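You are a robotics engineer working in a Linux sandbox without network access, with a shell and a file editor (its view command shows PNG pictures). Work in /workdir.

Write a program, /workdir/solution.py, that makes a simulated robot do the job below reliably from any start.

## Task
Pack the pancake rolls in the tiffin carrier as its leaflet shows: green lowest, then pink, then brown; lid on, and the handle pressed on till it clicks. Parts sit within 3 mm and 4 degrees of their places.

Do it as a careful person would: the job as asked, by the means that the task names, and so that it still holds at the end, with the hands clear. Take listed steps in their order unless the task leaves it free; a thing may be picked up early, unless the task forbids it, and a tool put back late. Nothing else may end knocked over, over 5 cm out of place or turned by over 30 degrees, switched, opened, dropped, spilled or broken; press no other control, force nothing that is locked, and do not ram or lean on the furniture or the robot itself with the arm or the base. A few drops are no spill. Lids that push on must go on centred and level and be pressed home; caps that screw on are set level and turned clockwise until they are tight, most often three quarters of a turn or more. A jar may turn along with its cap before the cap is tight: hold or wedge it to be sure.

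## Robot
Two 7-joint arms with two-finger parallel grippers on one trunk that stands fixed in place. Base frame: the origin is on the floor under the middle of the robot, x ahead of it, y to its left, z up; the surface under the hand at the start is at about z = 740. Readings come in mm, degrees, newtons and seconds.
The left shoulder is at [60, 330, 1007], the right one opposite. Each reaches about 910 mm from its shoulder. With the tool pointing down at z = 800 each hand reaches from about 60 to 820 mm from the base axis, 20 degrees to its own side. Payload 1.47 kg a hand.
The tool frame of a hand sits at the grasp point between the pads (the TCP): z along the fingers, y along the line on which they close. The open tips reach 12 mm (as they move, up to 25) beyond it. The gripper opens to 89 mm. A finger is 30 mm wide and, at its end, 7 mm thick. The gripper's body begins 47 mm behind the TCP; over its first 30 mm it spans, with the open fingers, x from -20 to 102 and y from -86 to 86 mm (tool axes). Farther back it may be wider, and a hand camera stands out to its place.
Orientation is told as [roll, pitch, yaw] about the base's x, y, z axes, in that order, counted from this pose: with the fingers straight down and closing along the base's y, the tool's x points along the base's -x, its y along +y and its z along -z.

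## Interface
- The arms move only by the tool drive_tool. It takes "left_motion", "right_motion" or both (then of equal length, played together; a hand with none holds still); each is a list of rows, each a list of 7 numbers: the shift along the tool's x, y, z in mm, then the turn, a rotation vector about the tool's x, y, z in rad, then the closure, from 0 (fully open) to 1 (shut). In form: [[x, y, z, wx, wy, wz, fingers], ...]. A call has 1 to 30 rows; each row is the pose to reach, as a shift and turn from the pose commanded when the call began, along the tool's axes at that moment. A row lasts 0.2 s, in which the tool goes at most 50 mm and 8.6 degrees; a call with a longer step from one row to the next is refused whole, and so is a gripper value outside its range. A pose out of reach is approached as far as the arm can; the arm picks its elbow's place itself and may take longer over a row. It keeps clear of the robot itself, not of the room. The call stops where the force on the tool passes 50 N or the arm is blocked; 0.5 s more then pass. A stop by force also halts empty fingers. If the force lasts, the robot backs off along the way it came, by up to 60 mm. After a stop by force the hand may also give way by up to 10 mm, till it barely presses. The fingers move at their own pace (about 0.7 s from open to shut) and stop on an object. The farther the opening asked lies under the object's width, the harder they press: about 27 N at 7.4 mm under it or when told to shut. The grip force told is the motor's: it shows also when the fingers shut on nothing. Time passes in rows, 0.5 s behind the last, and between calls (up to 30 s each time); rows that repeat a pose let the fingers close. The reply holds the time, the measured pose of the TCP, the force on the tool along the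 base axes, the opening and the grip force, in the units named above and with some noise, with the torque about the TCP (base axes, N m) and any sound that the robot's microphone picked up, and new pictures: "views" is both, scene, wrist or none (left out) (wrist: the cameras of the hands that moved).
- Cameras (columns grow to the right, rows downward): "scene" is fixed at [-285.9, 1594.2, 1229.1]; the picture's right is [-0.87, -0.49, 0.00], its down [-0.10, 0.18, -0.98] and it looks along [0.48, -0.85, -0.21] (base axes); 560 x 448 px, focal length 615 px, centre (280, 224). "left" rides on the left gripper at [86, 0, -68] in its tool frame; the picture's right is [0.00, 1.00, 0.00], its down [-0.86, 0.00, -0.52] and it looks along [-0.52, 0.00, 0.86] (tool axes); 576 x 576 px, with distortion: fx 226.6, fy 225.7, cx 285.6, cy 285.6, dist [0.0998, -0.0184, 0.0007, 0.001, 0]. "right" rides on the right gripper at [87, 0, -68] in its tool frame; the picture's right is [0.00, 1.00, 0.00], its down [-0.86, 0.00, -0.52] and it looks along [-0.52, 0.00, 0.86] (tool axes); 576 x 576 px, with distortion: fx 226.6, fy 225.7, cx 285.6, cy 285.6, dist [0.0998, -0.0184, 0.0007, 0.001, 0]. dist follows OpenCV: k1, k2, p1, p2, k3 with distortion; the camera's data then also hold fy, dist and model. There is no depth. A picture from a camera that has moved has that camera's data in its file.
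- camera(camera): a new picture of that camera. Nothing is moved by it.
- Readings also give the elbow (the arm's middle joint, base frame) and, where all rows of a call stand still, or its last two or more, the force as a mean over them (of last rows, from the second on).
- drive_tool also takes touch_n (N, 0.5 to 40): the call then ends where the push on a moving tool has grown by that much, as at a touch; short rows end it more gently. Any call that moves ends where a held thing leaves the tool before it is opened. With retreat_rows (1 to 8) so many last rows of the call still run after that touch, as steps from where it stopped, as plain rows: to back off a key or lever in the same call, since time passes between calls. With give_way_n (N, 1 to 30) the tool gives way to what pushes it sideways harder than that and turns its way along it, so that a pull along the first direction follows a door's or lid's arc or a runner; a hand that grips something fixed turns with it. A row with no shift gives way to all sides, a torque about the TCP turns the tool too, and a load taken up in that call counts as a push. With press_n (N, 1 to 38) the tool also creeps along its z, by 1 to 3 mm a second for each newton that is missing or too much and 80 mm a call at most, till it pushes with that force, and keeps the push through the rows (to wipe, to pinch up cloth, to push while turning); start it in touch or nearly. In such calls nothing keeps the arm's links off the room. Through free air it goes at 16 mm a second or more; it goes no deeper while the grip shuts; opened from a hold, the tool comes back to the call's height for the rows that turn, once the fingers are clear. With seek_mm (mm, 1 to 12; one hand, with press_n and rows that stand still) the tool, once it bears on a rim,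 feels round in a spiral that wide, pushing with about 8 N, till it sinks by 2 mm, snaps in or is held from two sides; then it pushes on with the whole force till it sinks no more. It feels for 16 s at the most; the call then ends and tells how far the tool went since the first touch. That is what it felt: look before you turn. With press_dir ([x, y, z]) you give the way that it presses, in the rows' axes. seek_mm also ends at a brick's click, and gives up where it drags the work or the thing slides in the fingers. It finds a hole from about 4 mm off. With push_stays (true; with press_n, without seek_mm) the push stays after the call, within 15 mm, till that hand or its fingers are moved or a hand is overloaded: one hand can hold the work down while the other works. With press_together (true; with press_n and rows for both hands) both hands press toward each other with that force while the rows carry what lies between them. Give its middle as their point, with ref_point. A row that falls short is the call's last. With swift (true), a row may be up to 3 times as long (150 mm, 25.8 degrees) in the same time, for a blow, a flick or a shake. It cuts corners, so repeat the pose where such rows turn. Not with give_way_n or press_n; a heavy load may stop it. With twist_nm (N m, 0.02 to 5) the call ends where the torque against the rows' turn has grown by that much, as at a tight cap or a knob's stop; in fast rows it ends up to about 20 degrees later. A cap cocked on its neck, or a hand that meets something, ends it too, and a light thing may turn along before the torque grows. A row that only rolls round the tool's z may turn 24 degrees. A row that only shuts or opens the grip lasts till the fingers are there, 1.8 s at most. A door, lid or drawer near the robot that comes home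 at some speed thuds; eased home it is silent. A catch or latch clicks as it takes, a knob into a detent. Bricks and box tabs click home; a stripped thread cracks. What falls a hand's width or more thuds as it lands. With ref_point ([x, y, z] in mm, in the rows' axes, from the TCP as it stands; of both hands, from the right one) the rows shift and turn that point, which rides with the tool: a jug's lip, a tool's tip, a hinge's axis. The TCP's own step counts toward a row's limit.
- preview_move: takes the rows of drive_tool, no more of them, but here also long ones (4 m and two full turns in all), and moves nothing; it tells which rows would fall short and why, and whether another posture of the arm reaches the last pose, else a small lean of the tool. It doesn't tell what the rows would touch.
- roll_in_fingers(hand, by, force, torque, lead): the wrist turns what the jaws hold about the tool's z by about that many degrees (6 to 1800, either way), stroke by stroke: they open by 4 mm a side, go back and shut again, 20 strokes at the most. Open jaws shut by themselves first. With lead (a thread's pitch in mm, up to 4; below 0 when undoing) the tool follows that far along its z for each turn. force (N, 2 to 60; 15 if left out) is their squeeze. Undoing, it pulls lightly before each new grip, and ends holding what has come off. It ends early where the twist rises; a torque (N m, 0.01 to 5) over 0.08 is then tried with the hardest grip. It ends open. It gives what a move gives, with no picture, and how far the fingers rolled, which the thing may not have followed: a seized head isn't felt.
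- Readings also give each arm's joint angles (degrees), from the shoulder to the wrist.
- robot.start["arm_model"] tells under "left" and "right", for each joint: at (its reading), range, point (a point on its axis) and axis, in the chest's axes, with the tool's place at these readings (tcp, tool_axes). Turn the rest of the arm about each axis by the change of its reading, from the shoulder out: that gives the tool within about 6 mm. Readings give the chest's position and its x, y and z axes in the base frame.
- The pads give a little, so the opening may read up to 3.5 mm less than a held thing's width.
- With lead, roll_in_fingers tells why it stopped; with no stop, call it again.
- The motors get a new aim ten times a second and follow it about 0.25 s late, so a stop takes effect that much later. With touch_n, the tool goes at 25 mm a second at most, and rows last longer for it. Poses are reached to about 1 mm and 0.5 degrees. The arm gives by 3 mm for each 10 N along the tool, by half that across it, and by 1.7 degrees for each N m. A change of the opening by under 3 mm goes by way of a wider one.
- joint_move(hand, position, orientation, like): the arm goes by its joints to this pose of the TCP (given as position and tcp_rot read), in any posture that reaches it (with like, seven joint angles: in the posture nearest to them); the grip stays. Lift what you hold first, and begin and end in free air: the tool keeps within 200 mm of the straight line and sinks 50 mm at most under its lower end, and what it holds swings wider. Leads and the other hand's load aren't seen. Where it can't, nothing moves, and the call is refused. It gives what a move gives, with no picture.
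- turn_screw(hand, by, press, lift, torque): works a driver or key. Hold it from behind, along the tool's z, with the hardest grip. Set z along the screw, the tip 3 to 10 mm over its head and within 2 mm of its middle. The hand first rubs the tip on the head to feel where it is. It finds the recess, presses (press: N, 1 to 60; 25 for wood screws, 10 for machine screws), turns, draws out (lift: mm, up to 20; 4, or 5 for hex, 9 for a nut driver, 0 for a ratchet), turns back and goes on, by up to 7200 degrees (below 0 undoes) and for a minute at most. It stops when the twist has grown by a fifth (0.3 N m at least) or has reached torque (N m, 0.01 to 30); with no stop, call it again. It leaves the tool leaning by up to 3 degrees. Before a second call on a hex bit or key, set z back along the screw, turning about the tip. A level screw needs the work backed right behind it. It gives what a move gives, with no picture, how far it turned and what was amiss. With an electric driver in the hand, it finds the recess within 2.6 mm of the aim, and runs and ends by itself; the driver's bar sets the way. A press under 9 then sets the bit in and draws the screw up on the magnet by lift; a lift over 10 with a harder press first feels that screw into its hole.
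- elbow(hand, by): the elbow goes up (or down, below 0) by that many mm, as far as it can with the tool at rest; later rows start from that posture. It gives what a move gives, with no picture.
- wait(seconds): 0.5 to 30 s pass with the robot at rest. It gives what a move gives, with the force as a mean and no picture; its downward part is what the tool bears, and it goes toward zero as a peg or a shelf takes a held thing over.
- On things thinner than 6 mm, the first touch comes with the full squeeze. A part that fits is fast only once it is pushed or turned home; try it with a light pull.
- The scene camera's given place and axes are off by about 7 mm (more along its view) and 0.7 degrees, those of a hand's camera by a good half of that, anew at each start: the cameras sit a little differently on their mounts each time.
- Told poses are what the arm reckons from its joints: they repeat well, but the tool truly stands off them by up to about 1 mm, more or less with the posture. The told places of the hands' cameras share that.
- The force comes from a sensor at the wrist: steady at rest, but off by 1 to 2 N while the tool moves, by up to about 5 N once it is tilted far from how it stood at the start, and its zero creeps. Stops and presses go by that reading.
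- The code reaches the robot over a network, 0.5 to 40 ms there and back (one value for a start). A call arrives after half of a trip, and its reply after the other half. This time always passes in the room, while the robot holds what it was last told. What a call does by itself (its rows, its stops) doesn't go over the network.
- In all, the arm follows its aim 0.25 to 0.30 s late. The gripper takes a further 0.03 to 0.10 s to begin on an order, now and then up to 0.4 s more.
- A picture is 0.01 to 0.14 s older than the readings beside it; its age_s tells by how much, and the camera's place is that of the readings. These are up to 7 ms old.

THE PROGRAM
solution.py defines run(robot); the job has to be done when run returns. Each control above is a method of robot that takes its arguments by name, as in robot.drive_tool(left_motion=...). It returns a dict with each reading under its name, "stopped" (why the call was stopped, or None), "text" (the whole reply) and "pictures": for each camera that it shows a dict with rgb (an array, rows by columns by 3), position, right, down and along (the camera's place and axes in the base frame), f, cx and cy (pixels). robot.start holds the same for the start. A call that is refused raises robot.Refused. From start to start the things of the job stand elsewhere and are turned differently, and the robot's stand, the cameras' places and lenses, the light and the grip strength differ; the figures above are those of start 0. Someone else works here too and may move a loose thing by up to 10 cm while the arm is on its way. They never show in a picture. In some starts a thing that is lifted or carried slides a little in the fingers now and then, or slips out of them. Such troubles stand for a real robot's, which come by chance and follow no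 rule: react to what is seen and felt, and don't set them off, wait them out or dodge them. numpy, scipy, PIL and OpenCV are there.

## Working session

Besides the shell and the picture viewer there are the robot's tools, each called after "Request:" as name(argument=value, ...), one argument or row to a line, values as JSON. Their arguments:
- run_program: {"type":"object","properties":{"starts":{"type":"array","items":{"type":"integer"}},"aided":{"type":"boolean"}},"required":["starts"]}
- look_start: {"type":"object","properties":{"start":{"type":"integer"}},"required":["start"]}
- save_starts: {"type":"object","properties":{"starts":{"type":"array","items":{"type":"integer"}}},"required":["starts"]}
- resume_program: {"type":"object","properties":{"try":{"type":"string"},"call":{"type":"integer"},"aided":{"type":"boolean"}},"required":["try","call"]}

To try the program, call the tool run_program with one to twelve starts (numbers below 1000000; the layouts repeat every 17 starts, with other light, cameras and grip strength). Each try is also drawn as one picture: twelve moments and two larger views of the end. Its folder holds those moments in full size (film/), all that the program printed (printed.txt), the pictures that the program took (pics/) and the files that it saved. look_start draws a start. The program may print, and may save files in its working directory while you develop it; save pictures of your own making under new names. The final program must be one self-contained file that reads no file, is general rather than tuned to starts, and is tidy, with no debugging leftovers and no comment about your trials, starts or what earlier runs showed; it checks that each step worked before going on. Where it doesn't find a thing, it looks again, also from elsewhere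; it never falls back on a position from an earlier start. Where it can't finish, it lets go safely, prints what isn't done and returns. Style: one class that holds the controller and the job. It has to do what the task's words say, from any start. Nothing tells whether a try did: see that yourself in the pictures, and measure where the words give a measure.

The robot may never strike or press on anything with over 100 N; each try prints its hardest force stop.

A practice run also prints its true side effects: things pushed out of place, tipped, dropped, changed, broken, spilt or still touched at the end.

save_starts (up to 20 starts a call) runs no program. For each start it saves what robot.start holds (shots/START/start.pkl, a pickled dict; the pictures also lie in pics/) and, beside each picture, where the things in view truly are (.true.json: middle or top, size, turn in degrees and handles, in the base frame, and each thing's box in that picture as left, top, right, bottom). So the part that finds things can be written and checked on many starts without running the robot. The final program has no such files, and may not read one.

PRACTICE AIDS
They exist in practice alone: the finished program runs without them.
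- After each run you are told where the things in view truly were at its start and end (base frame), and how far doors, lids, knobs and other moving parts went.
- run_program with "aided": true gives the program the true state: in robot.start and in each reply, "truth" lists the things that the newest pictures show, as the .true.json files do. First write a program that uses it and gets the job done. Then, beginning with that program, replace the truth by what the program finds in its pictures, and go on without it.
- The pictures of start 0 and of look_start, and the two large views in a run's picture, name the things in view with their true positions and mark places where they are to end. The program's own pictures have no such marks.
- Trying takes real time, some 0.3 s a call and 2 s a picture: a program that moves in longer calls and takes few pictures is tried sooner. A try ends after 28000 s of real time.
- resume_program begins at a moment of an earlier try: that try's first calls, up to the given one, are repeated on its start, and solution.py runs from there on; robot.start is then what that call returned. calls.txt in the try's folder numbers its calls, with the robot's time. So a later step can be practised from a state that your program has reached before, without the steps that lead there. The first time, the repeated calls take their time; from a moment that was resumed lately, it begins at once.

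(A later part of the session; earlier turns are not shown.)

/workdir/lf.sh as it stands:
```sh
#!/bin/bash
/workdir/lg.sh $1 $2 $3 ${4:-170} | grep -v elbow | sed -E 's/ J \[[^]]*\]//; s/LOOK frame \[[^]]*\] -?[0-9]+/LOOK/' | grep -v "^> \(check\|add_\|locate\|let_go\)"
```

```bash
cd /workdir; cat src/40_look.py src/50_find.py
```

```text
    # ---------------------------------------------------------------- looking

    def look(self):
        """A picture from the working hand, with a mask of the pixels that the hand leaves free."""
        picture = self.robot.camera(camera=self.hand)["pictures"][self.hand]
        axes = np.array([picture["right"], picture["down"], picture["along"]], float).T
        told = pose_of(picture["position"], Rotation.from_matrix(axes).as_matrix())
        lens = np.array([[picture["f"], 0, picture["cx"]], [0, picture.get("fy", picture["f"]), picture["cy"]],
                         [0, 0, 1]])
        view = SimpleNamespace(hand=self.hand, rgb=np.asarray(picture["rgb"], np.float32), told=told, lens=lens,
                               distortion=np.array(picture.get("dist", np.zeros(5)), float), tool=self.tool,
                               opening=round(self.state[f"{self.hand}_grip_width"]))
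        self.place_camera(view)
        return view

    def place_camera(self, view):
        view.camera = view.told @ self.mount[view.hand]
        hidden = np.zeros(view.rgb.shape[:2], np.uint8)
        for piece in hand_shape(view.opening).fingers:
            cv2.fillConvexPoly(hidden, cv2.convexHull(project(view, apply(view.tool, piece)).astype(np.int32)), 1)
        hidden[int(project(view, apply(view.tool, [28, 0, -48]))[1]):] = 1
        view.free = 1 - cv2.dilate(hidden, np.ones((9, 9), np.uint8)).astype(np.float32)

    def calibrate(self):
        """Turns the hand about its camera to learn how that sits on its mount. Gives the pictures taken."""
        side, views = SIDE[self.hand], []
        for x, y, azimuth, lean, tilt in ((540, 220, -100, 0, 22), (580, 220, -30, 0, 3), (560, 200, 0, 0, 28),
                                          (585, 180, 0, 22, 22), (535, 180, 80, 0, 25), (530, 215, 10, -20, 20)):
            axes = attitude(azimuth * side, lean * side, tilt)
            self.move(pose_of([x, y * side, TABLE_Z + 345] - axes @ CAMERA_IN_TOOL, axes))
            views.append(self.look())
        lines, seen = self.track_corners(views[2], views)

        def misses(mount):
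            cameras = np.array([view.told @ nudge(mount) for view in views])
            eyes, along = cameras[:, :3, 3], np.einsum("vij,vpj->vpi", cameras[:, :3, :3], lines)
            across = (np.eye(3) - along[..., None] * along[..., None, :]) * seen[..., None, None]
            points = np.linalg.solve(across.sum(0), np.einsum("vpij,vj->pi", across, eyes)[..., None])[..., 0]
            errors = (unit(points - eyes[:, None]) - along)[seen] * views[0].lens[0, 0]
            return np.r_[errors.ravel(), mount / [40, 40, 40, 4, 4, 4]]

        mount = np.zeros(6)
        for scale in (1.0, 0.2):
            mount = least_squares(misses, mount, loss="cauchy", f_scale=scale).x
        self.mount[self.hand] = nudge(mount)
        for view in views:
            self.place_camera(view)
        return views

    @staticmethod
    def track_corners(first, views):
        """Sight lines of the first view's corners in all views, and where they were really found."""
        def texture(rgb):
            grey = np.log(blur(rgb.mean(axis=2), 0.8) + 15)
            return np.clip(128 + 220 * (grey - blur(grey, 5)), 0, 255).astype(np.uint8)

        def inner(free):
            return cv2.erode((free > 0.99).astype(np.uint8), np.ones((31, 31), np.uint8), borderValue=0)

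        level, shape, template = TABLE_Z + 20, first.free.shape, texture(first.rgb)
        corners = cv2.goodFeaturesToTrack(template, 250, 0.02, 8, mask=inner(first.free), blockSize=7)
        if corners is None:
            raise RuntimeError("a hand camera shows nothing")
        ground = on_level(first, np.indices(shape)[::-1].transpose(1, 2, 0), level).reshape(*shape, 3)
        lines, seen = [], []
        for view in views:
            pixels = project(view, ground)
            warped = texture(sample(view.rgb, pixels))
            there, found, _ = cv2.calcOpticalFlowPyrLK(template, warped, corners, None, winSize=(15, 15), maxLevel=2)
            back, _, _ = cv2.calcOpticalFlowPyrLK(warped, template, there, None, winSize=(15, 15), maxLevel=2)
            seen.append((found[:, 0] > 0) & (norm(back - corners, axis=2)[:, 0] < 0.3)
                        & (sample(inner(sample(view.free, pixels)), there[:, 0]) > 0))
            lines.append(sight_lines(view, project(view, on_level(first, there, level))))
        keep = np.sum(seen, axis=0) >= 4
        return np.array(lines)[:, keep], np.array(seen)[:, keep]


    # ---------------------------------------------------------------- finding parts

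    @staticmethod
    def tints(rgb):
        logs = np.log(rgb + 6)
        return np.stack([logs[..., 0] - logs[..., 1], logs[..., 2] - logs[..., 1], np.log(rgb.mean(axis=-1) + 6)], -1)

    def learn_table_colour(self, views):
        tints = np.vstack([self.tints(blur(view.rgb, 1.5))[view.free > 0] for view in views])
        greenish = (tints[:, 0] < -0.1) & (tints[:, 0] > -0.45) & (tints[:, 1] > -0.35)
        self.table_colour[self.hand] = np.median(tints[greenish], axis=0)

    def likeness(self, rgb, colour, hand):
        """From 0 to 1, how well pixels of a hand's camera match a named colour."""
        tints, (low, high) = self.tints(rgb) - self.table_colour[hand], np.array(COLOURS[colour], np.float32).T
        inside = np.minimum(tints - low, high - tints) / np.float32([0.1, 0.16, 0.4])
        return np.clip(0.5 + inside.min(axis=-1), 0, 1)

    @staticmethod
    def outline(thing, view, spacing=2.5):
        """Points, tangents, normals and colours of a part's edges in a view."""
        pieces = []
        for points, colour, thickness in PARTS[thing.kind].outlines:
            points, tangents, normals = silhouette(apply(thing.pose, points), view.camera[:3, 3], spacing)
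            pieces.append((points + thickness * normals, tangents, normals, np.full(len(points), colour)))
        return [np.concatenate(column) for column in zip(*pieces)]

    def visible(self, points, view, thing):
        """Which points of a part show in a view, past the hand, the part itself and the other parts."""
        shown = sample(view.free, project(view, points)) > 0.99
        way = view.camera[:3, 3] - points
        steps = np.minimum(np.r_[4:70:2.0, 70:260:3.0], norm(way, axis=1)[:, None])
        probes = points[:, None] + unit(way)[:, None] * steps[..., None]
        screens = [thing] * (thing.kind not in LAYERS) + self.others(thing, self.load)
        if self.load and self.load is not thing:
            screens.append(SimpleNamespace(kind=self.load.kind, pose=view.tool @ self.in_hand))
        for other in screens:
            near = shown[:, None] & (norm(probes - other.pose[:3, 3], axis=2) < PARTS[other.kind].radius)
            if near.any():
                near[near] = distance_to(other, probes[near]) < (-0.7 if other is thing else 0.5)
                shown &= ~near.any(axis=1)
        return shown

    def share_visible(self, thing, view):
        return self.visible(self.outline(thing, view, 8)[0], view, thing).mean()

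    def edge_profiles(self, view, points, tangents, normals, colours, reach):
        """Edge strength across an outline, in half pixels to either side, and the size of a pixel there."""
        centres = project(view, points)
        along = unit(project(view, points + 0.1 * tangents) - centres)
        outward = (project(view, points + 0.1 * normals) - centres) * 10
        outward -= along * (outward * along).sum(axis=1, keepdims=True)
        steps = np.arange(-2 * reach - 5, 2 * reach + 6) / 2
        lines = centres[:, None] + unit(outward)[:, None] * steps[:, None]
        rgb = sum(sample(view.rgb, lines + along[:, None] * shift) for shift in (-2, -1, 0, 1, 2)) / 5
        rgb = (rgb[:, :-2] + rgb[:, 1:-1] + rgb[:, 2:]) / 3
        inner, outer = rgb[:, :-8], rgb[:, 8:]
        strength = norm(rgb[:, 5:-3] - rgb[:, 3:-5], axis=2) / (rgb.mean(axis=(1, 2))[:, None] + 25)
        for colour in set(colours) - {""}:
            rows = colours == colour
            if colour in COLOURS:
                fall = self.likeness(inner[rows], colour, view.hand) - self.likeness(outer[rows], colour, view.hand)
                strength[rows] *= np.clip(2 * fall, 0, 1)
            else:
                strength[rows] *= (inner[rows].sum(axis=2) < outer[rows].sum(axis=2)) == (colour == "dark")
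        strength *= sample(view.free, lines[:, 5:-5]) > 0.5
        return strength, 1 / np.maximum(norm(outward, axis=1), 1e-3)

    def match_edges(self, thing, view, reach):
        """For each visible outline point: how it moves with the part, and its edge's distance and strength."""
        edges = self.outline(thing, view)
        shown = self.visible(edges[0], view, thing)
        if not shown.any():
            return np.zeros((0, 6)), np.zeros(0), np.zeros(0)
        points, tangents, normals, colours = (column[shown] for column in edges)
        strength, pixel = self.edge_profiles(view, points, tangents, normals, colours, reach)
        before, here, after = strength[:, :-2], strength[:, 1:-1], strength[:, 2:]
        offsets = (np.arange(1 - 2 * reach, 2 * reach)
                   + ((after - before) / np.maximum(4 * here - 2 * (after + before), 1e-6)).clip(-1, 1)) / 2
        peaks = (here > before) * (here >= after) * here ** 2 / (here ** 2 + 0.07 ** 2)
        best = np.arange(len(points)), (peaks * np.exp(-(offsets / reach) ** 2)).argmax(axis=1)
        local, facing = apply(inv(thing.pose), points), normals @ thing.pose[:3, :3]
        return np.c_[facing, np.radians(np.cross(local, facing))] / pixel[:, None], offsets[best], peaks[best]

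    def fit(self, thing, views, freedom=RESTING, searches=SEARCH):
        """Moves a part's pose onto the edges that the views show. Gives the share of its outline that is found.

        The freedom is how far off the pose may be, along and about the part's own axes.
        """
        prior, change, stiffness = thing.pose, np.zeros(6), 4 / np.square(freedom)
        fewest, found = 0.2 * len(self.outline(thing, views[0])[0]), 0.0
        for reach in searches:
            rows, misses, weights = map(np.concatenate, zip(*(self.match_edges(thing, view, reach) for view in views)))
            step = np.zeros(6)
            for scale in (reach, reach / 2, reach / 4, reach / 4):
                trust = weights / (1 + ((misses - rows @ step) / scale) ** 2) ** 2
                step = np.linalg.solve(rows.T * trust @ rows + np.diag(stiffness),
                                       rows.T @ (trust * misses) - stiffness * change)
            change += step
            thing.pose = prior @ nudge(change)
            found = weights @ (abs(misses - rows @ step) < 1.3) / max(len(rows), fewest)
        return found

    def confirm(self, thing, views, freedom=RESTING, searches=SEARCH, enough=0.45):
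        """How well the views show a part about where it is believed to be, or zero. Its pose is refined."""
        believed, results = thing.pose, []
        for reaches in (searches, (4, 3, 2, 2)):
            thing.pose = believed
            results.append((self.fit(thing, views, freedom, reaches), thing.pose))
            if results[-1][0] > 0.72:
                break
        found, pose = max(results, key=lambda result: result[0])
        thing.pose = pose if found > enough else believed
        return found if found > enough else 0.0

    def best_turn(self, thing, views):
        """Turns a round part so that its lugs or posts lie on the strongest edges."""
        def score(pose):
            total = 0.0
            for view in views:
                edges = self.outline(SimpleNamespace(kind=thing.kind, pose=pose), view)
                outer = norm(apply(inv(pose), edges[0])[:, :2], axis=1) > 74
                strength = self.edge_profiles(view, *(column[outer] for column in edges), 2)[0].max(axis=1)
                total += np.sum(strength / (strength + 0.1))
            return total

        thing.pose = max((thing.pose @ pose_of(yaw=yaw) for yaw in range(-90, 90, 2)), key=score)

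    def recognise(self, thing, views, freedom, searches, enough):
        """Confirms a part that, if it is round, may be turned any way."""
        if thing.kind in ("frame", "tin") and self.confirm(thing, views, freedom, searches, enough=0.2):
            self.best_turn(thing, views)
        return self.confirm(thing, views, freedom, searches, enough)

    def from_above(self, views, colour, level):
        """A map of how well each place at a height matches a colour; zero where no view shows it."""
        ground, total, seen = MAP + level * UP, 0, 0
        for view in views:
            pixels = project(view, ground)
            weight = sample(view.free, pixels) * (300 / norm(ground - view.camera[:3, 3], axis=2)) ** 4
            total = total + weight * sample(self.likeness(blur(view.rgb, 0.8), colour, view.hand), pixels)
            seen = seen + weight
        return (total / np.maximum(seen, 0.02)).astype(np.float32)

    def find_table(self, views):
        """Finds the table, and its far right corner, by which the walls and the shelf are placed."""
        table = self.from_above(views, "table", TABLE_Z)
        rows, columns = (np.flatnonzero(table.sum(axis=axis) * MAP_STEP > 200) for axis in (1, 0))
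        self.on_table[rows[0]:rows[-1], columns[0]:columns[-1]] = True
        self.corner = MAP[rows[-1], columns[0]] + TABLE_Z * UP

    def floor_under(self, place):
        """The height of the table or the tray at a place."""
        trays = [thing for thing in self.others() if "tray" in thing.kind]
        return TABLE_Z + TRAY_FLOOR * any(distance_to(thing, np.r_[place[:2], TABLE_Z]) < 0 for thing in trays)

    def candidates(self, kind, views, floor=None):
        """Poses at which the views show a part's patch of colour, the likeliest first."""
        colour, height, size = PARTS[kind].patch
        match = self.from_above(views, colour, (floor or TABLE_Z + 2) + height) * self.on_table
        for thing in self.others():
            if colour == "grey" == PARTS[thing.kind].patch[0] and thing.kind != kind:
                match *= distance_to(thing, MAP + (TABLE_Z + 2) * UP) > 2
        half = int(norm(size) / 2 / MAP_STEP) + 8
        offsets = (np.indices((2 * half + 1,) * 2).transpose(1, 2, 0) - half) * MAP_STEP
        yaws = np.arange(-180, 0, min(10.0, 900 / size[0])) if len(size) == 2 else [0.0]
        scores, poses = [], []
        for yaw in yaws:
            local = abs(offsets @ pose_of(yaw=yaw)[:2, :2]) if len(size) == 2 else norm(offsets, axis=2)[..., None]
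            beyond = (local - np.array(size) / 2).max(axis=2)
            inside, around = beyond < 0, (beyond > 2) & (beyond < 12)
            scores.append(cv2.filter2D(match, -1, inside / inside.sum() - around / around.sum()))
        score, turn = np.max(scores, axis=0), np.argmax(scores, axis=0)
        score *= MAP[..., 0] < self.corner[0] - 80
        while score.max() > 0.15 and len(poses) < PARTS[kind].count + 6:
            at = np.unravel_index(score.argmax(), score.shape)
            place = MAP[at] + (floor or self.floor_under(MAP[at])) * UP
            poses.append(pose_of(place, yaw=yaws[turn[at]]) @ PARTS[kind].stance)
            score[norm(MAP - MAP[at], axis=2) < np.clip(0.6 * size[0], 30, 60)] = 0
        return poses

    def identify(self, thing, poses, views, freedom=RESTING):
        """Takes the pose that the part's outline bears out best and that no twin has. Tells whether there is one."""
        def taken(pose):
            return any(distance_to(twin, pose[:3, 3]) < 4 for twin in self.others(thing) if twin.kind == thing.kind)

        def hidden(view):
            core = apply(thing.pose, block((-20, 0, 20), [0], [0]))
            return self.share_visible(thing, view) < 0.25 or (
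                thing.kind in LAYERS and not self.visible(core, view, thing).any())

        chosen, most = None, 0.0
        for pose in itertools.filterfalse(taken, poses):
            thing.pose = pose
            best = sorted(views, key=lambda view: -self.share_visible(thing, view) / gap(view.camera, pose)[0])[:3]
            if hidden(best[0]):
                continue
            found = self.recognise(thing, best, freedom, SEARCH, enough=0.5)
            if found > most + 0.1 and not taken(thing.pose):
                chosen, most = thing.pose, found
            if most > 0.7:
                break
        thing.pose = chosen
        return chosen is not None
```

```bash
cd /workdir; cat src/60_watch.py src/80_job.py
```

```text
    # ---------------------------------------------------------------- keeping track of parts

    def survey(self):
        """Calibrates both cameras and finds every part."""
        for self.hand in SIDE:
            self.unwind()
        views = []
        for hand in ("right", "left"):
            self.work_with(hand)
            views += self.calibrate()
            self.learn_table_colour([view for view in views if view.hand == hand])
        self.find_table(views)
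        for kind in PARTS:
            poses = self.candidates(kind, views)
            for thing in self.of_kind(kind):
                self.identify(thing, poses, views)

    def look_at(self, points, height=170.0, axes=None, unlike=None):
        """Takes a picture from the handiest pose over the posts that shows the points past the fingers."""
        middle = points.mean(axis=0)
        now = self.coordinates(pose_of(middle, self.tool[:3, :3] if axes is None else axes))
        ahead = bearing(middle - SHOULDER[self.hand])
        turns = [now[3:], *block((now[3], ahead - 50, ahead, ahead + 50), [0], (0, 20, 35, 50))]
        offsets = block(range(-150, 151, 30), range(-150, 151, 30), [height])
        if unlike:
            offsets = offsets[norm((middle + offsets - unlike.camera[:3, 3])[:, :2], axis=1) > 100]
        options = sorted(itertools.product(turns, offsets),
                         key=lambda option: norm(option[0] - now[3:]) * (3 if self.load else 1) + norm(option[1][:2]))
        best, most = None, -1.0
        for turn, offset in options:
            axes = attitude(*turn)
            tool = pose_of(middle + offset - axes @ CAMERA_IN_TOOL, axes)
            tool = shifted(tool, max(8 - self.headroom(tool), 0) * UP)
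            x, y, z = (sight := apply(inv(tool), points) - CAMERA_IN_TOOL).T
            shown = (x < 0.2 * z) & (x > -0.95 * z) & (abs(y) < 0.9 * np.hypot(x, z))
            if self.load and shown.mean() > most + 0.08:
                probes = CAMERA_IN_TOOL + unit(sight)[:, None] * np.arange(30, 180, 3)[:, None]
                shown &= distance_to(SimpleNamespace(kind=self.load.kind, pose=self.in_hand), probes).min(axis=1) > 3
            if shown.mean() > most + 0.08 and self.strain(tool, self.hand) < 0.8 and self.free_room([tool]) > 15:
                best, most = tool, shown.mean()
                if most > 0.92:
                    break
        if best is None:
            raise RuntimeError("the camera cannot be brought there")
        self.travel(best)
        return self.look()

    def whereabouts(self, thing, last_seen, views):
        """Poses at which a lost part may be. It may also have fallen onto the carrier."""
        top = self.stack[-1]
        if thing is top:
            return self.candidates(thing.kind, views, TABLE_Z if last_seen is None else last_seen[2, 3])
        poses = self.candidates(thing.kind, views)
        if self.frame.pose is not None and (top.kind == "tin" or thing.kind == "tin"):
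            floor = (self.seats(thing.kind)[0] @ inv(PARTS[thing.kind].stance))[2, 3]
            poses = [pose for pose in self.candidates(thing.kind, views, floor) if self.in_carrier(pose)] + poses
        return poses

    @staticmethod
    def fallen(kind, poses, view):
        """Poses of a fallen part that have its patch on the same lines of sight as the given ones."""
        eye, patch = view.camera[:3, 3], PARTS[kind].patch[1] * UP
        for pose, fall in itertools.product(poses, PARTS[kind].falls):
            seen, lying = apply(pose, patch) - eye, apply(pose @ fall, patch) - eye
            yield shifted(pose @ fall, seen * lying[2] / seen[2] - lying)

    def spot(self, thing, place, last_seen):
        """Looks for a part around a place, and gives two views of it if it is there."""
        views, stacked = [self.look_at(place + ring(140, 0, 24), height=340)], among(thing, self.stack)
        poses = self.whereabouts(thing, last_seen, views)
        falls = [] if stacked else self.fallen(thing.kind, poses[:4], views[0])
        if self.identify(thing, poses, views) or self.identify(thing, falls, views, FALLEN):
            with suppress(RuntimeError):
                views.append(self.look_at(apply(thing.pose, PARTS[thing.kind].corners), unlike=views[0]))
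            freedom = RESTING if stacked else ROLLED if thing.kind in LAYERS else FALLEN
            if self.recognise(thing, views, freedom, WIDE_SEARCH, enough=0.35):
                self.settle(thing)
                return views
        thing.pose = None
        return None

    def search(self, thing):
        """Looks for a part that is not where it was believed to be: near there first, then all over the table."""
        places = [] if thing.pose is None else [np.r_[thing.pose[:2, 3], TABLE_Z]]
        places += sorted(block((430, 680), (-330, -100, 130, 400), [TABLE_Z]),
                         key=lambda place: norm(place - (places or [self.tool[:3, 3]])[0]))
        last_seen, thing.pose = thing.pose, None
        for place in places:
            with suppress(RuntimeError):
                if not self.load and place[1] * SIDE[self.hand] < -300:
                    self.work_with(OTHER[self.hand])
                if views := self.spot(thing, place, last_seen):
                    return views
        raise LookupError(f"the {thing.kind} is nowhere to be seen")

    def take_stock(self):
        """Looks for each part of the job whose place is not known."""
        for thing in self.things:
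            if thing.pose is None and (thing is self.frame or PARTS[thing.kind].openings):
                self.search(thing)

    def settle(self, thing):
        """Puts a part that was measured to lie about flat on the table or a tray exactly so."""
        rest = self.floor_under(thing.pose[:3, 3]) + PARTS[thing.kind].stance[2, 3]
        if max(abs(thing.pose[2, 3] - rest), np.radians(tilt_of(thing.pose)) * PARTS[thing.kind].radius) < 2.5:
            thing.pose = pose_of(np.r_[thing.pose[:2, 3], rest], yaw=yaw_of(thing.pose))

    def still_there(self, thing, view):
        """False if a view ought to show a part and does not."""
        believed = thing.pose
        there = self.share_visible(thing, view) < 0.3 or self.confirm(thing, [view], enough=0.25)
        there, thing.pose = there and gap(believed, thing.pose)[0] < 8, believed
        return there

    def missing_near(self, thing, view):
        """The loose parts around a part that a view shows to have gone."""
        return [other for other in self.others(thing) if PARTS[other.kind].openings
                and not self.in_carrier(other.pose) and gap(other.pose, thing.pose)[0] < 230
                and self.share_visible(other, view) > 0.6 and not self.still_there(other, view)]

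    def follow_carrier(self, views):
        """Refines the carrier's pose by its top part and its posts, and tells whether the views show it there."""
        top, before = self.stack[-1], self.stack[-1].pose
        if not self.confirm(top, views, freedom=(4, 4, 1, 0.3, 0.3, 3)):
            return False
        top.pose = upright(top.pose)
        if top is not self.unchecked:
            for thing in self.stack[:-1] + self.packed_rolls:
                thing.pose = top.pose @ inv(upright(before)) @ thing.pose
        if top.kind in ("tin", "lid"):
            self.fit(self.frame, views, (0.2, 0.2, 0.2, 0.02, 0.02, 0.3), (5, 3, 2, 2))
        return True

    def locate_carrier(self, axes=None):
        """Gives views from where the carrier shows well. If it has been moved, it is found anew."""
        top, before = self.stack[-1], self.stack[-1].pose
        height = PARTS[top.kind].skin[:, 2].max() if top is not self.frame else 0
        views = [self.look_at(apply(before, ring(85, height, 24)), axes=axes)]
        if self.follow_carrier(views):
            return views
        carrier = [(thing, inv(before) @ thing.pose) for thing in self.others(self.load) if self.in_carrier(thing.pose)]
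        for thing, _ in carrier:
            thing.pose = before if thing is top else None
        found = before
        try:
            views = self.search(top)
            found = pose_of(top.pose[:3, 3], yaw=yaw_of(before) + wrap(yaw_of(top.pose) - yaw_of(before), 180))
        finally:
            for thing, relative in carrier:
                thing.pose = found @ relative
        if top.kind == "lid":
            self.best_turn(self.frame, views)
        raise RuntimeError("the carrier has been moved")

    def holds(self, thing, force=0.25):
        """Whether the fingers press on something as wide as a part. A light force is read several times."""
        forces = [self.reading("grip_force")]
        while len(forces) < 4 and np.mean(forces) < force + 0.5:
            self.drive([self.tool])
            forces.append(self.reading("grip_force"))
        return 2.5 < self.reading("grip_width") < PARTS[thing.kind].openings[2] + 3.5 and np.mean(forces) > force

    def check_load(self, view):
        """Measures how the load sits in the fingers. If it has left them, it is looked for."""
        load, held = self.load, self.holds(self.load)
        freedom = PINCHED if load.kind in LAYERS else LOOSE
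        if self.confirm(load, [view], freedom, (24, 16, 10, 6, 4, 3, 2), enough=0.3 if held else 0.45):
            self.in_hand = inv(view.tool) @ load.pose
        elif not held:
            self.load = None
            self.search(load)
            if load.kind in ("tin", "lid") and self.in_carrier(load.pose):
                self.stack.append(load)
                self.unchecked = load
            if load.kind in LAYERS:
                self.tumbled = load
            raise RuntimeError(f"the {load.kind} has left the hand")

    # ---------------------------------------------------------------- the job

    def loose(self, kind):
        """The parts of a kind that are not packed yet."""
        return [thing for thing in self.of_kind(kind) if not among(thing, self.stack + self.packed_rolls)]

    def move_aside(self, thing):
        """Takes a part to lay it on a free spot. A roll with no room for the fingers is pushed clear first."""
        cost, hand, grip = self.best_grip(thing, self.free_seats(thing), cramped=True)
        if cost < np.inf:
            self.pick_up(thing, hand, grip, self.put_aside)
        elif thing.kind not in LAYERS or not self.stroke(thing, PUSHING):
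            raise LookupError(f"no hand can take the {thing.kind}")

    def lay_flat(self):
        """Turns a roll that has fallen onto a broad side, where there is room for that."""
        if self.stroke(self.tumbled, FLATTENING):
            self.tumbled = None
        else:
            self.move_aside(self.tumbled)

    def fetch(self, thing, plan, errand):
        """Picks a part up as planned. Where no grip would get it to its seat, it is laid elsewhere first."""
        cost, hand, grip = plan
        if cost < np.inf:
            self.pick_up(thing, hand, grip, errand)
        else:
            self.move_aside(thing)

    def hemmed_in(self):
        """A loose part that would be hard to take once all the tins are stacked beside it, if there is one."""
        def ease(thing):
            return min(awkward + self.taking(thing, hand, grip) for hand in SIDE for grip, awkward in grips(thing.kind))

        near = [thing for thing in self.others() if thing.kind in (*LAYERS, "handle")
                and not self.in_carrier(thing.pose) and gap(thing.pose, self.frame.pose)[0] < 220]
        self.things += [SimpleNamespace(kind="tin", pose=shifted(self.frame.pose, (BASE_HEIGHT + TIN_HEIGHT * level) * UP))
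                        for level in range(3)]
        hard = next((thing for thing in near if ease(thing) > 4), None)
        del self.things[-3:]
        return hard

    def misfit(self, thing, seats):
        """How far a part is off the nearest of the seats, as a share of what the task allows."""
        seat = min(seats, key=lambda seat: gap(thing.pose, seat)[1])
        angle = tilt_of(thing.pose) if thing.kind == "lid" else gap(thing.pose, seat)[1]
        return max(norm((thing.pose - seat)[:2, 3]) / 3, angle / 4)

    def add_part(self, kind):
        """Tells whether a tin, the lid or the handle is seen to be on. If not, one is fetched."""
        self.locate_carrier()
        if self.unchecked:
            thing, self.unchecked = self.stack.pop(), None
            if kind == "handle" or self.misfit(thing, self.seats(kind)) < 1.1:
                self.stack.append(thing)
                return True
        thing = min(self.loose(kind), key=lambda thing: (
            not self.in_carrier(thing.pose), tilt_of(thing.pose) < 5, norm(thing.pose[:2, 3])))
        if kind == "tin" and (neighbour := self.hemmed_in()):
            self.move_aside(neighbour)
        else:
            errand = {"tin": self.thread_tin, "lid": self.set_lid, "handle": self.press_handle}[kind]
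            self.fetch(thing, self.best_grip(thing, self.seats(kind)), errand)
        return False

    def bedded(self, colour):
        """Looks into the top tin, and gives the rolls that lie there, each with its misfit and its nearest bed."""
        views, found = self.locate_carrier(), []
        for roll in [roll for roll in self.loose(colour) if self.in_carrier(roll.pose)]:
            seen = self.confirm(roll, views)
            misfit, bed = min((self.misfit(roll, self.seats(colour, bed)), bed) for bed in BEDS)
            if seen and misfit < 2.5:
                found.append((roll, misfit, bed))
            else:
                self.search(roll)
        return found

    def add_rolls(self, colour):
        """Tells whether three rolls are seen to lie right in the top tin. If not, one is eased or fetched."""
        right = {}
        for roll, misfit, bed in self.bedded(colour):
            if misfit > 0.7 and self.eased.count((colour, bed)) < 4:
                self.eased.append((colour, bed))
                self.ease_roll(roll, bed)
                return False
            if misfit < 1:
                right[bed] = roll
        beds = [bed for bed in BEDS if bed not in right]
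        rolls = [roll for roll in self.loose(colour) if not among(roll, right.values())]
        if not beds:
            self.packed_rolls += right.values()
        elif 0 in right:
            self.move_aside(right[0])
        else:
            plans = {(index, bed): self.best_grip(roll, self.seats(colour, bed))
                     for index, roll in enumerate(rolls) for bed in beds}
            first = min(itertools.permutations(range(len(rolls))), key=lambda order: (
                not self.in_carrier(rolls[order[0]].pose), sum(min(plans[pair][0], 30) for pair in zip(order, beds))))[0]
            self.fetch(rolls[first], plans[first, beds[0]], partial(self.lay_roll, beds[0]))
        return not beds

    def complete(self, kind):
        """Works at one step of the leaflet till it is seen to be done."""
        step, rounds = (self.add_rolls, 24) if kind in LAYERS else (self.add_part, 16)
        for _ in range(rounds):
            try:
                self.take_stock()
                if self.load:
                    self.errand()
                elif self.tumbled:
                    self.lay_flat()
                elif step(kind):
                    return
            except (RuntimeError, self.robot.Refused) as mishap:
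                print(f"Once more: {mishap}.")
        raise LookupError("too many attempts went wrong")

    def withdraw(self):
        """Sets down what the hand still holds, on a free spot or else right where it is, and clears the hand."""
        troubles = (RuntimeError, LookupError, self.robot.Refused)
        with suppress(*troubles):
            if self.load:
                self.put_aside()
        with suppress(*troubles):
            if self.load:
                self.lower(shifted(self.load.pose, (TABLE_Z - self.load.pose[2, 3]) * UP), beyond=0, force=2)
                self.let_go(self.load.pose)
            self.park()

    def pack(self):
        steps = [kind for colour in LAYERS for kind in ("tin", colour)] + ["lid", "handle"]
        try:
            self.survey()
            while steps:
                self.complete(steps[0])
                steps.pop(0)
            print("The carrier is packed.")
        except (RuntimeError, LookupError, self.robot.Refused) as reason:
            print(f"Not done: {', '.join(steps)} ({reason}).")
        self.withdraw()


def run(robot):
    TiffinPacker(robot).pack()
```

```bash
cd /workdir; cat src/70_handle.py; ps aux | grep plansim | head -3; cat dev.py; cat lq.sh
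```

```text
    # ---------------------------------------------------------------- choosing grips

    def seats(self, kind, bed=0):
        """The poses in which a part sits right on the top of the carrier."""
        top = self.stack[-1].pose
        if kind in LAYERS:
            return [top @ pose_of([BED_PITCH * bed, 0, TIN_FLOOR + ROLL_MIDDLE], yaw=yaw) for yaw in (90, -90)]
        if kind == "lid":
            return [top @ pose_of((TIN_HEIGHT - LID_PLUG) * UP, yaw=yaw) for yaw in range(0, 360, 45)]
        height = POST_HEIGHT - SOCKET_DEPTH if kind == "handle" else BASE_HEIGHT + TIN_HEIGHT * (len(self.stack) - 1)
        return [upright(self.frame.pose) @ pose_of(height * UP, yaw=yaw) for yaw in (0, 180)]

    def way_down(self, kind, seat):
        """A part's pose before it goes down to its seat, and where it is let go."""
        inward = (self.stack[-1].pose[:3, 3] - seat[:3, 3]) * [1, 1, 0]
        if not self.in_carrier(seat):
            return shifted(seat, 50 * UP), shifted(seat, 2 * UP)
        if kind in LAYERS:
            return shifted(seat, 50 * UP + 0.28 * inward), shifted(seat, 10 * UP + 0.043 * inward)
        return shifted(seat, (self.frame.pose[2, 3] + POST_HEIGHT + 14 - seat[2, 3]) * UP), seat

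    def difficulty(self, hand, tools, opening, thing, room_wanted):
        """How tight and how strained it is for a hand to pass these poses; infinite if it cannot."""
        strain = max(self.strain(tool, hand) for tool in tools)
        if strain > 1:
            return np.inf
        points = self.hand_points(tools, hand, opening)
        points[:, 2] += (self.floor_under(tools[0][:3, 3]) + 5 - points[:, 2]).clip(0, 8)
        room = self.room_for(points, thing)
        return np.inf if room < 0.1 else strain ** 2 + 4 * np.exp(-room / room_wanted)

    def repeats(self, hand, tool):
        """How often a hand has already gone for about this pose."""
        return sum(norm((tool - tried)[:3, 3]) < 25 and gap(tool, tried)[1] < 20 for tried in self.attempts[hand])

    def taking(self, thing, hand, grip):
        """The difficulty of taking a part. It grows with each earlier attempt of the same sort."""
        tool = thing.pose @ grip
        tools = [tool, backed_off(tool, 20), backed_off(tool, HOVER), shifted(tool, HOVER * UP)]
        return self.repeats(hand, tool) + self.difficulty(hand, tools, self.opening_for(thing), thing, 2.0)

    def opening_for(self, thing):
        """How wide the fingers go round a part: only just wide enough where it lies in the carrier."""
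        return PARTS[thing.kind].openings[3 if self.in_carrier(thing.pose) else 0]

    def in_carrier(self, pose):
        return norm((pose - self.frame.pose)[:2, 3]) < POST_RADIUS - 15

    def setting(self, thing, hand, grip, seat):
        """The difficulty of setting a part on a seat."""
        above, down = (pose @ grip for pose in self.way_down(thing.kind, seat))
        tools = [down, shifted(down, (above - down)[:3, 3] / 3), above]
        return self.difficulty(hand, tools, np.mean(PARTS[thing.kind].openings[2:]), thing, 1.5)

    def best_grip(self, thing, seats, cramped=False):
        """The cost, hand and grip of the easiest way to take a part to one of the seats."""
        ways = grips(thing.kind, cramped or self.in_carrier(thing.pose))
        takes = sorted(((awkward + self.taking(thing, hand, grip), hand, grip) for hand in SIDE for grip, awkward in ways),
                       key=lambda take: take[0])
        best = (np.inf, None, None)
        for cost, hand, grip in takes:
            if cost >= best[0]:
                break
            cost += min(self.setting(thing, hand, grip, seat) for seat in seats)
            if cost < best[0]:
                best = (cost, hand, grip)
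        return best

    def free_seats(self, thing):
        """Poses for a part on the roomiest spots of the table, the best first."""
        def room(points):
            return np.min([distance_to(other, points) - 30 * (other is self.frame) for other in self.others(thing)], 0)

        bands = [block(range(370, 601, 10), range(y, y + 121, 10), [TABLE_Z]) for y in (-190, -60, 70)]
        scores = [room(band + 9 * UP).clip(None, 110) - norm(band[:, :2] - [470, 0], axis=1) / 8 for band in bands]
        places = [bands[index][scores[index].argmax()] for index in np.argsort(-np.max(scores, axis=1))]
        model = PARTS[thing.kind]
        stances = [model.stance] + [fall for fall in model.falls if tilt_of(fall) > 45]
        seats = [pose_of(place, yaw=yaw_of(self.frame.pose) + yaw) @ stance
                 for stance in stances for place in places for yaw in (90, -90, 45, -45, 135, -135, 0, 180)]
        return [seat for seat in seats if room(apply(seat, model.skin)).min() > 10] or seats[:8]

    # ---------------------------------------------------------------- taking and setting down

    def pick_up(self, thing, hand, grip, errand):
        """Takes a part, after a last look at it from right above. The errand is what is to be done with it."""
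        self.work_with(hand)
        self.opening[hand] = self.opening_for(thing)
        self.attempts[hand].append(thing.pose @ grip)
        self.travel(backed_off(thing.pose @ grip, HOVER))
        believed, above, view = thing.pose, self.tool, self.look()
        seen = self.recognise(thing, [view], RESTING, WIDE_SEARCH, enough=0.45)
        missing = self.missing_near(thing, view) if seen else [thing]
        for other in missing:
            self.search(other)
        if missing or max(gap(believed, thing.pose)) > 10:
            raise RuntimeError(f"something has been moved at the {thing.kind}")
        self.settle(thing)
        tool = thing.pose @ grip
        if self.move(backed_off(tool, 35), tool, step=5, touch_n=3) and gap(self.tool, tool)[0] > 3:
            self.move(above)
            raise RuntimeError(f"the fingers met something beside the {thing.kind}")
        if not self.close_on(thing):
            self.move(above)
            self.search(thing)
            raise RuntimeError(f"the fingers missed the {thing.kind}")
        self.load, self.in_hand, self.errand = thing, inv(grip), errand
        self.carry(self.way_down(thing.kind, thing.pose)[0], step=12)

    def close_on(self, thing):
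        """Tells whether the fingers get hold of a part. A soft roll is pinched no narrower than it takes."""
        soft = thing.kind in LAYERS
        for narrower in (0, 0.7, 1.4) if soft else (0,):
            self.set_opening(PARTS[thing.kind].openings[1] - narrower, rest=2 if soft else 1)
            if self.holds(thing, force=0.5):
                return True
            self.set_opening(self.opening_for(thing))
        return False

    def carry(self, *poses, **options):
        """Moves the load straight through poses of its own, and tells why it stopped short, if it did."""
        return self.move(*(pose @ inv(self.in_hand) for pose in poses), **options)

    def lower(self, pose, beyond, force):
        """Lowers the load to a pose and slowly a little beyond. Gives how far over the pose it comes to rest."""
        if not self.carry(shifted(pose, 8 * UP), step=5, touch_n=4):
            self.carry(shifted(pose, -beyond * UP), step=1.5, touch_n=force)
        return self.load.pose[2, 3] - pose[2, 3]

    def let_go(self, seat):
        """Opens the fingers just enough, and draws them back along themselves."""
        load, self.load = self.load, None
        load.pose = seat
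        self.set_opening(PARTS[load.kind].openings[3])
        self.move(backed_off(self.tool, 40), step=10)

    def put_aside(self):
        """Sets the load down on a free spot of the table, in the handiest pose to which there is a way."""
        self.check_load(self.look())
        seats, grip = self.free_seats(self.load), inv(self.in_hand)
        costs = [self.setting(self.load, self.hand, grip, seat) + rank / 6 for rank, seat in enumerate(seats)]
        for rank in np.argsort(costs)[:np.isfinite(costs).sum()]:
            with suppress(RuntimeError):
                self.travel(self.way_down(self.load.kind, seats[rank])[0] @ grip)
                self.lower(seats[rank], beyond=0 if self.load.kind in LAYERS else 3, force=2)
                self.let_go(seats[rank])
                return
        raise RuntimeError(f"there is no room for the {self.load.kind}")

    def bring_over(self, bed=0):
        """Brings the load over its seat, looks at both once more, and gives the seat."""
        def chosen_seat():
            cost = partial(self.setting, self.load, self.hand, inv(self.in_hand))
            seat = min(self.seats(kind, bed), key=cost)
            if cost(seat) == np.inf:
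                self.errand = self.put_aside
                raise RuntimeError(f"the {kind} needs another grip")
            return seat

        kind = self.load.kind
        self.check_load(self.look())
        views = self.locate_carrier((chosen_seat() @ inv(self.in_hand))[:3, :3])
        planned = chosen_seat()
        self.travel(self.way_down(kind, planned)[0] @ inv(self.in_hand))
        view = self.look()
        self.check_load(view)
        if not (self.still_there(self.stack[-1], view) and self.follow_carrier([view, *views])):
            raise RuntimeError("the carrier has been moved")
        return min(self.seats(kind, bed), key=lambda seat: gap(seat, planned)[1])

    def leave_on_carrier(self, seat):
        self.unchecked = self.load
        self.stack.append(self.load)
        self.let_go(seat)

    def lay_roll(self, bed, again=False):
        """Lowers a roll into a bed as far as the fingers fit. If that fails twice, it is taken anew."""
        seat = self.bring_over(bed)
        above, down = self.way_down(self.load.kind, seat)
        fingers = apply(down @ inv(self.in_hand), hand_shape(round(PARTS[self.load.kind].openings[3])).points)
        fingers = fingers[fingers[:, 2] < seat[2, 3] + 11]
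        sink = next((sink for sink in np.arange(9.5, 0, -0.5)
                     if distance_to(self.stack[-1], fingers - sink * UP).min(initial=9) > 0.4), 0)
        down = shifted(down, -sink * UP)
        if self.carry(above, down, step=4, touch_n=2) and gap(self.load.pose, down)[0] > 4:
            self.carry(above, step=10)
            self.errand = self.put_aside if again else partial(self.lay_roll, bed, again=True)
            raise RuntimeError("the roll met something on its way into the tin")
        self.let_go(seat)

    def ease_roll(self, roll, bed):
        """Rests the fingertips astride a roll that lies a little off its seat, and slides it there."""
        def just_over(grip):
            fingers = np.vstack(hand_shape(ASTRIDE_OPENING).fingers)
            tools = (backed_off(roll.pose @ grip, distance) for distance in np.arange(0, HOVER, 0.5))
            return next(shifted(tool, UP) for tool in tools if distance_to(roll, apply(tool, fingers)).min() > 0)

        def cost(way):
            hand, tool = way
            tools = [shifted(tool, -4 * UP), backed_off(tool, 20), backed_off(tool, HOVER)]
            return 2 * norm(tool[:2, 2]) + self.difficulty(hand, tools, ASTRIDE_OPENING, roll, 2.0)

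        hand, tool = way = min(itertools.product(SIDE, [just_over(grip) for grip, _ in grips(roll.kind)]), key=cost)
        if cost(way) == np.inf:
            raise RuntimeError(f"no hand gets at the {roll.kind}")
        self.work_with(hand)
        self.opening[hand] = ASTRIDE_OPENING
        self.travel(backed_off(tool, HOVER))
        if not self.still_there(roll, self.look()):
            raise RuntimeError("the carrier has been moved")
        seat = min(self.seats(roll.kind, bed), key=lambda seat: gap(seat, roll.pose)[1])
        slide = shifted(seat, (roll.pose - seat)[2, 3] * UP) @ inv(upright(roll.pose))
        if not self.move(tool, step=3, touch_n=2.5) and self.press_lightly(force=2, depth=9):
            self.move(slide @ self.tool, step=0.6)
        self.move(shifted(self.tool, 4 * UP), backed_off(tool, HOVER), step=10)

    def stroke(self, roll, strokes):
        """Draws the shut fingertips past a roll by the handiest of the strokes. Tells whether one has room."""
        def plan(hand, sign, x, y, z, azimuth, lean, tilt):
            axes = attitude(yaw_of(ground) + azimuth, lean, tilt)
            tips = np.vstack(hand_shape(0).fingers[:2]) @ axes.T
            first = pose_of(apply(ground, [x * sign, y * sign, z]) - [*tips.mean(axis=0)[:2], tips[:, 2].min()], axes)
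            way = ground[:3, :3] @ strokes.way * sign
            cost = self.difficulty(hand, [first, shifted(first, HOVER * UP)], 0, None, 2.0)
            if cost == np.inf or self.room_for(np.vstack([core + unit(way) * far for far in (18, 35)]), roll) < 7:
                return np.inf, hand, first, way
            tools = [shifted(first, strokes.rise * UP + way * share) for share in (0.33, 0.67, 1)]
            cost += self.difficulty(hand, tools, 0, roll, 3.0) + self.repeats(hand, first) + 2 * norm(axes[:2, 2])
            return cost, hand, first, way

        ground = pose_of(np.r_[roll.pose[:2, 3], self.floor_under(roll.pose[:3, 3])], yaw=yaw_of(roll.pose))
        core = apply(ground, block(range(-24, 25, 8), [0], [ROLL_MIDDLE]))
        plans = [plan(hand, sign, *start) for hand in SIDE for sign in (1, -1) for start in strokes.starts]
        cost, hand, first, way = min(plans, key=lambda plan: plan[0])
        if cost == np.inf:
            return False
        self.work_with(hand)
        self.opening[hand] = 0
        self.attempts[hand].append(first)
        self.travel(shifted(first, HOVER * UP))
        if not self.still_there(roll, self.look()):
            self.search(roll)
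            raise RuntimeError(f"the {roll.kind} has been moved")
        drop = ground[2, 3] - self.floor_under(first[:3, 3])
        clear = not self.move(shifted(first, bool(strokes.rise) * (3 - drop) * UP), step=5, touch_n=3)
        if clear and strokes.rise:
            clear = self.press_lightly(force=1, depth=9)
            self.move(shifted(self.tool, (drop + strokes.rise) * UP), step=10)
        if clear:
            self.move(shifted(self.tool, way), step=3, touch_n=5)
        self.move(shifted(self.tool, 30 * UP), step=10)
        self.search(roll)
        return True

    def press_lightly(self, force, depth):
        """Goes down step by step, reading the force at rest, and tells whether that has grown so much."""
        start, pushes = self.tool, []
        for down in np.arange(0, depth, 0.6):
            self.drive([shifted(start, -down * UP)] * 3)
            pushes.append(self.reading("ft_force")[2])
            if pushes[-1] - pushes[0] > force:
                return True
        return False

    def thread_tin(self):
        """Lowers a tin with its lugs over the posts. Where a lug lands on a post, it tries beside that."""
        seat = self.bring_over()
        above = self.way_down("tin", seat)[0]
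        tips = shifted(seat, (self.frame.pose[2, 3] + POST_HEIGHT - LUG_HEIGHT - seat[2, 3]) * UP)
        self.carry(above, step=5)
        for slide in (0, 1.5, -1.5, 3, -3):
            if self.lower(tips @ pose_of([slide, 0, 0]), beyond=14, force=3) < -11:
                break
            self.carry(shifted(self.load.pose, 8 * UP), step=5)
        if self.load.pose[2, 3] > tips[2, 3] - 11 or self.lower(seat @ pose_of([slide, 0, 0]), beyond=3, force=3) > 8:
            self.carry(above, step=10, touch_n=8)
            raise RuntimeError("the tin did not go down the posts")
        self.leave_on_carrier(seat)

    def set_lid(self):
        seat = self.bring_over()
        above = self.way_down("lid", seat)[0]
        self.carry(above, step=5)
        if self.lower(seat, beyond=5, force=6) > 3:
            self.carry(above, step=10)
            raise RuntimeError("the lid did not go home")
        self.leave_on_carrier(seat)

    def press_handle(self):
        """Feels the handle's sockets onto the posts, presses till they click, and tries them with a light pull."""
        seat = self.bring_over()
        above = self.way_down("handle", seat)[0]
        self.sounds.clear()
        self.carry(above, step=5)
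        if self.lower(shifted(seat, SOCKET_DEPTH * UP), beyond=8, force=3) > -4:
            self.drive([self.tool] * 5, press_n=8, press_dir=(-self.tool[2, :3]).tolist(), seek_mm=5)
        self.carry(shifted(self.load.pose, (seat[2, 3] - 8 - self.load.pose[2, 3]) * UP), step=1, touch_n=14)
        fast = self.carry(shifted(self.load.pose, 28 * UP), step=1, touch_n=3)
        if not fast or self.load.pose[2, 3] > seat[2, 3] + (5 if self.sounds else 1):
            raise RuntimeError("the handle did not click")
        self.leave_on_carrier(seat)
agent    10309  0.0  0.0   4320  2668 ?        S    02:38   0:00 grep plansim


# ---- development hooks
import pickle, time, traceback, builtins, os
np.set_printoptions(precision=1, suppress=True, linewidth=200)
_N={'carrier frame':'frame','enamel tin':'tin','enamel lid':'lid','carrier handle':'handle','green pancake roll':'green','pink pancake roll':'pink','brown pancake roll':'brown'}
_LOG=open('log.txt','w'); _REC=[]; _SUM=[]
def _log(*a): print(*a,file=_LOG,flush=True)
class _Robot:
    def __init__(s,r): s.r=r; s.start=r.start; s.Refused=r.Refused; s.n=0; s.truth=[]; s.ey=0; s.t=0
    def __getattr__(s,name):
        def call(**k):
            s.n+=1; d=getattr(s.r,name)(**k); s.t=d.get('time',s.t)
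            if name=='camera': s.truth=d.get('truth') or []; return d
            h=k.get('hand') or ('left' if 'left_motion' in k else 'right'); s.ey=min(s.ey,d['right_elbow'][1]) if s.n>5 else 0
            ex=[l[:110] for l in d['text'].splitlines() if not l.startswith(('left_','right_','left joints','right joints','chest','time','truth'))]
            _log('     #%d t%.0f %s %s'%(s.n,s.t,name[:5],h[0]),len(k.get(h+'_motion',[])),{a:b for a,b in k.items() if 'motion' not in a and a!='hand'} or '',np.array(d[h+'_position']),np.array(d[h+'_tcp_rot']),'F',np.array(d[h+'_ft_force']),'w',d[h+'_grip_width'],d[h+'_grip_force'],'J',np.array(d[h+'_joint angles']).astype(int),ex or '')
            return d
        return call
def _err(p,th):
    c=[t for t in p.robot.truth if _N.get(t['name'])==th.kind]
    if not c or th.pose is None: return ''
    mid=apply(th.pose,[0,0,{'tin':22.5,'lid':18,'handle':34.3,'frame':90}.get(th.kind,0)])
    t=min(c,key=lambda t:norm(t['centre']-mid))
    return 'err %s yaw %.1f tilt %.1f/%s'%(mid-t['centre'],0 if th.kind=='lid' else wrap(yaw_of(th.pose)-t['yaw'],180),tilt_of(th.pose),t['tilt'])
def _state(p):
    T=p.robot.truth; f=[t for t in T if t['name']=='carrier frame']
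    if not f: return ''
    F=pose_of([*f[0]['centre'][:2],0],yaw=f[0]['yaw'])
    return 'frame %s %d '%(f[0]['centre'][:2],f[0]['yaw'])+' '.join('%s(%.1f,%.1f,%d|%d,%d)'%(_N[t['name']][:2],*apply(inv(F),t['centre']),0 if 'lid' in t['name'] else wrap(t['yaw']-f[0]['yaw'],90),t['tilt']) for t in sorted(T,key=lambda t:t['centre'][2]) if t['name'] in _N and t is not f[0] and norm(apply(inv(F),t['centre'])[:2])<75)
class Dev(TiffinPacker):
    def look(p):
        v=super().look(); v.n=p.robot.n
        _REC.append(dict(view=SimpleNamespace(**{k:x for k,x in vars(v).items() if k not in('rgb','free')}),truth=p.robot.truth,things=[(t.kind,t.pose) for t in p.things],load=next((i for i,t in enumerate(p.things) if t is p.load),None),mount=p.mount,colour=p.table_colour,corner=p.corner))
        _log('   #%d LOOK'%v.n,_state(p)); return v
    def fit(p,th,views,*a,**k):
        b=th.pose; r=super().fit(th,views,*a,**k)
        if p.quiet is not None: p.quiet.append(float(r)); return r
        _log('   fit',th.kind,[v.n for v in views],'sup %.2f'%r,th.pose[:3,3],'%.1f'%yaw_of(th.pose),'moved %.1f %.1f'%gap(b,th.pose),_err(p,th) if views[0].n==_REC[-1]['view'].n else ''); return r
    def still_there(p,th,v):
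        p.quiet=[]; r=super().still_there(th,v); q=p.quiet; p.quiet=None
        if q and (not r or max(q)<.5): _log('   still_there',th.kind,r,np.round(q,2).tolist())
        return r
    quiet=None
    def misfit(p,th,seats):
        r=super().misfit(th,seats)
        if r<5: _log('   misfit',th.kind,'%.2f'%r,apply(inv(p.stack[-1].pose),th.pose[:3,3]))
        return r
def _trace(name):
    f=getattr(TiffinPacker,name)
    def g(p,*a,**k):
        _log('>',name,*[getattr(x,'kind',x if isinstance(x,(str,int,float)) else '') for x in a],p.coordinates(a[0].pose@a[2]) if name=='pick_up' else '')
        try: return f(p,*a,**k)
        except Exception as e:
            if not hasattr(e,'seen'): e.seen=1; _log('!!',name,repr(e)); _SUM.append('#%d %s'%(p.robot.n,str(e)[:70]))
            raise
    setattr(Dev,name,g)
for _n in 'survey complete add_part add_rolls pick_up search locate_carrier check_load put_aside lay_roll thread_tin set_lid press_handle let_go move_aside ease_roll lay_flat stroke'.split():
    if hasattr(TiffinPacker,_n): _trace(_n)
def run(robot):
    p=Dev(_Robot(robot)); t0=time.process_time()
    try:
        p.pack()
        if 'extra' in globals(): extra(p)
    except Exception: _log(traceback.format_exc()); print(traceback.format_exc()[-600:])
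    p.robot.camera(camera='scene'); _log('END',_state(p),_SUM,'calls',p.robot.n,'pics',len(_REC),'t',p.robot.t,'cpu %.0f'%(time.process_time()-t0),'elbow',p.robot.ey)
    pickle.dump(_REC,open('rec.pkl','wb'))
#!/bin/bash
# quiet log: no LOOK state, only fits with decent support
/workdir/lf.sh $1 $2 $3 400 | sed -E 's/LOOK .*/LOOK/' | grep -v "sup 0\.[0-3]\|fit frame" | cut -c1-${4:-140}
```

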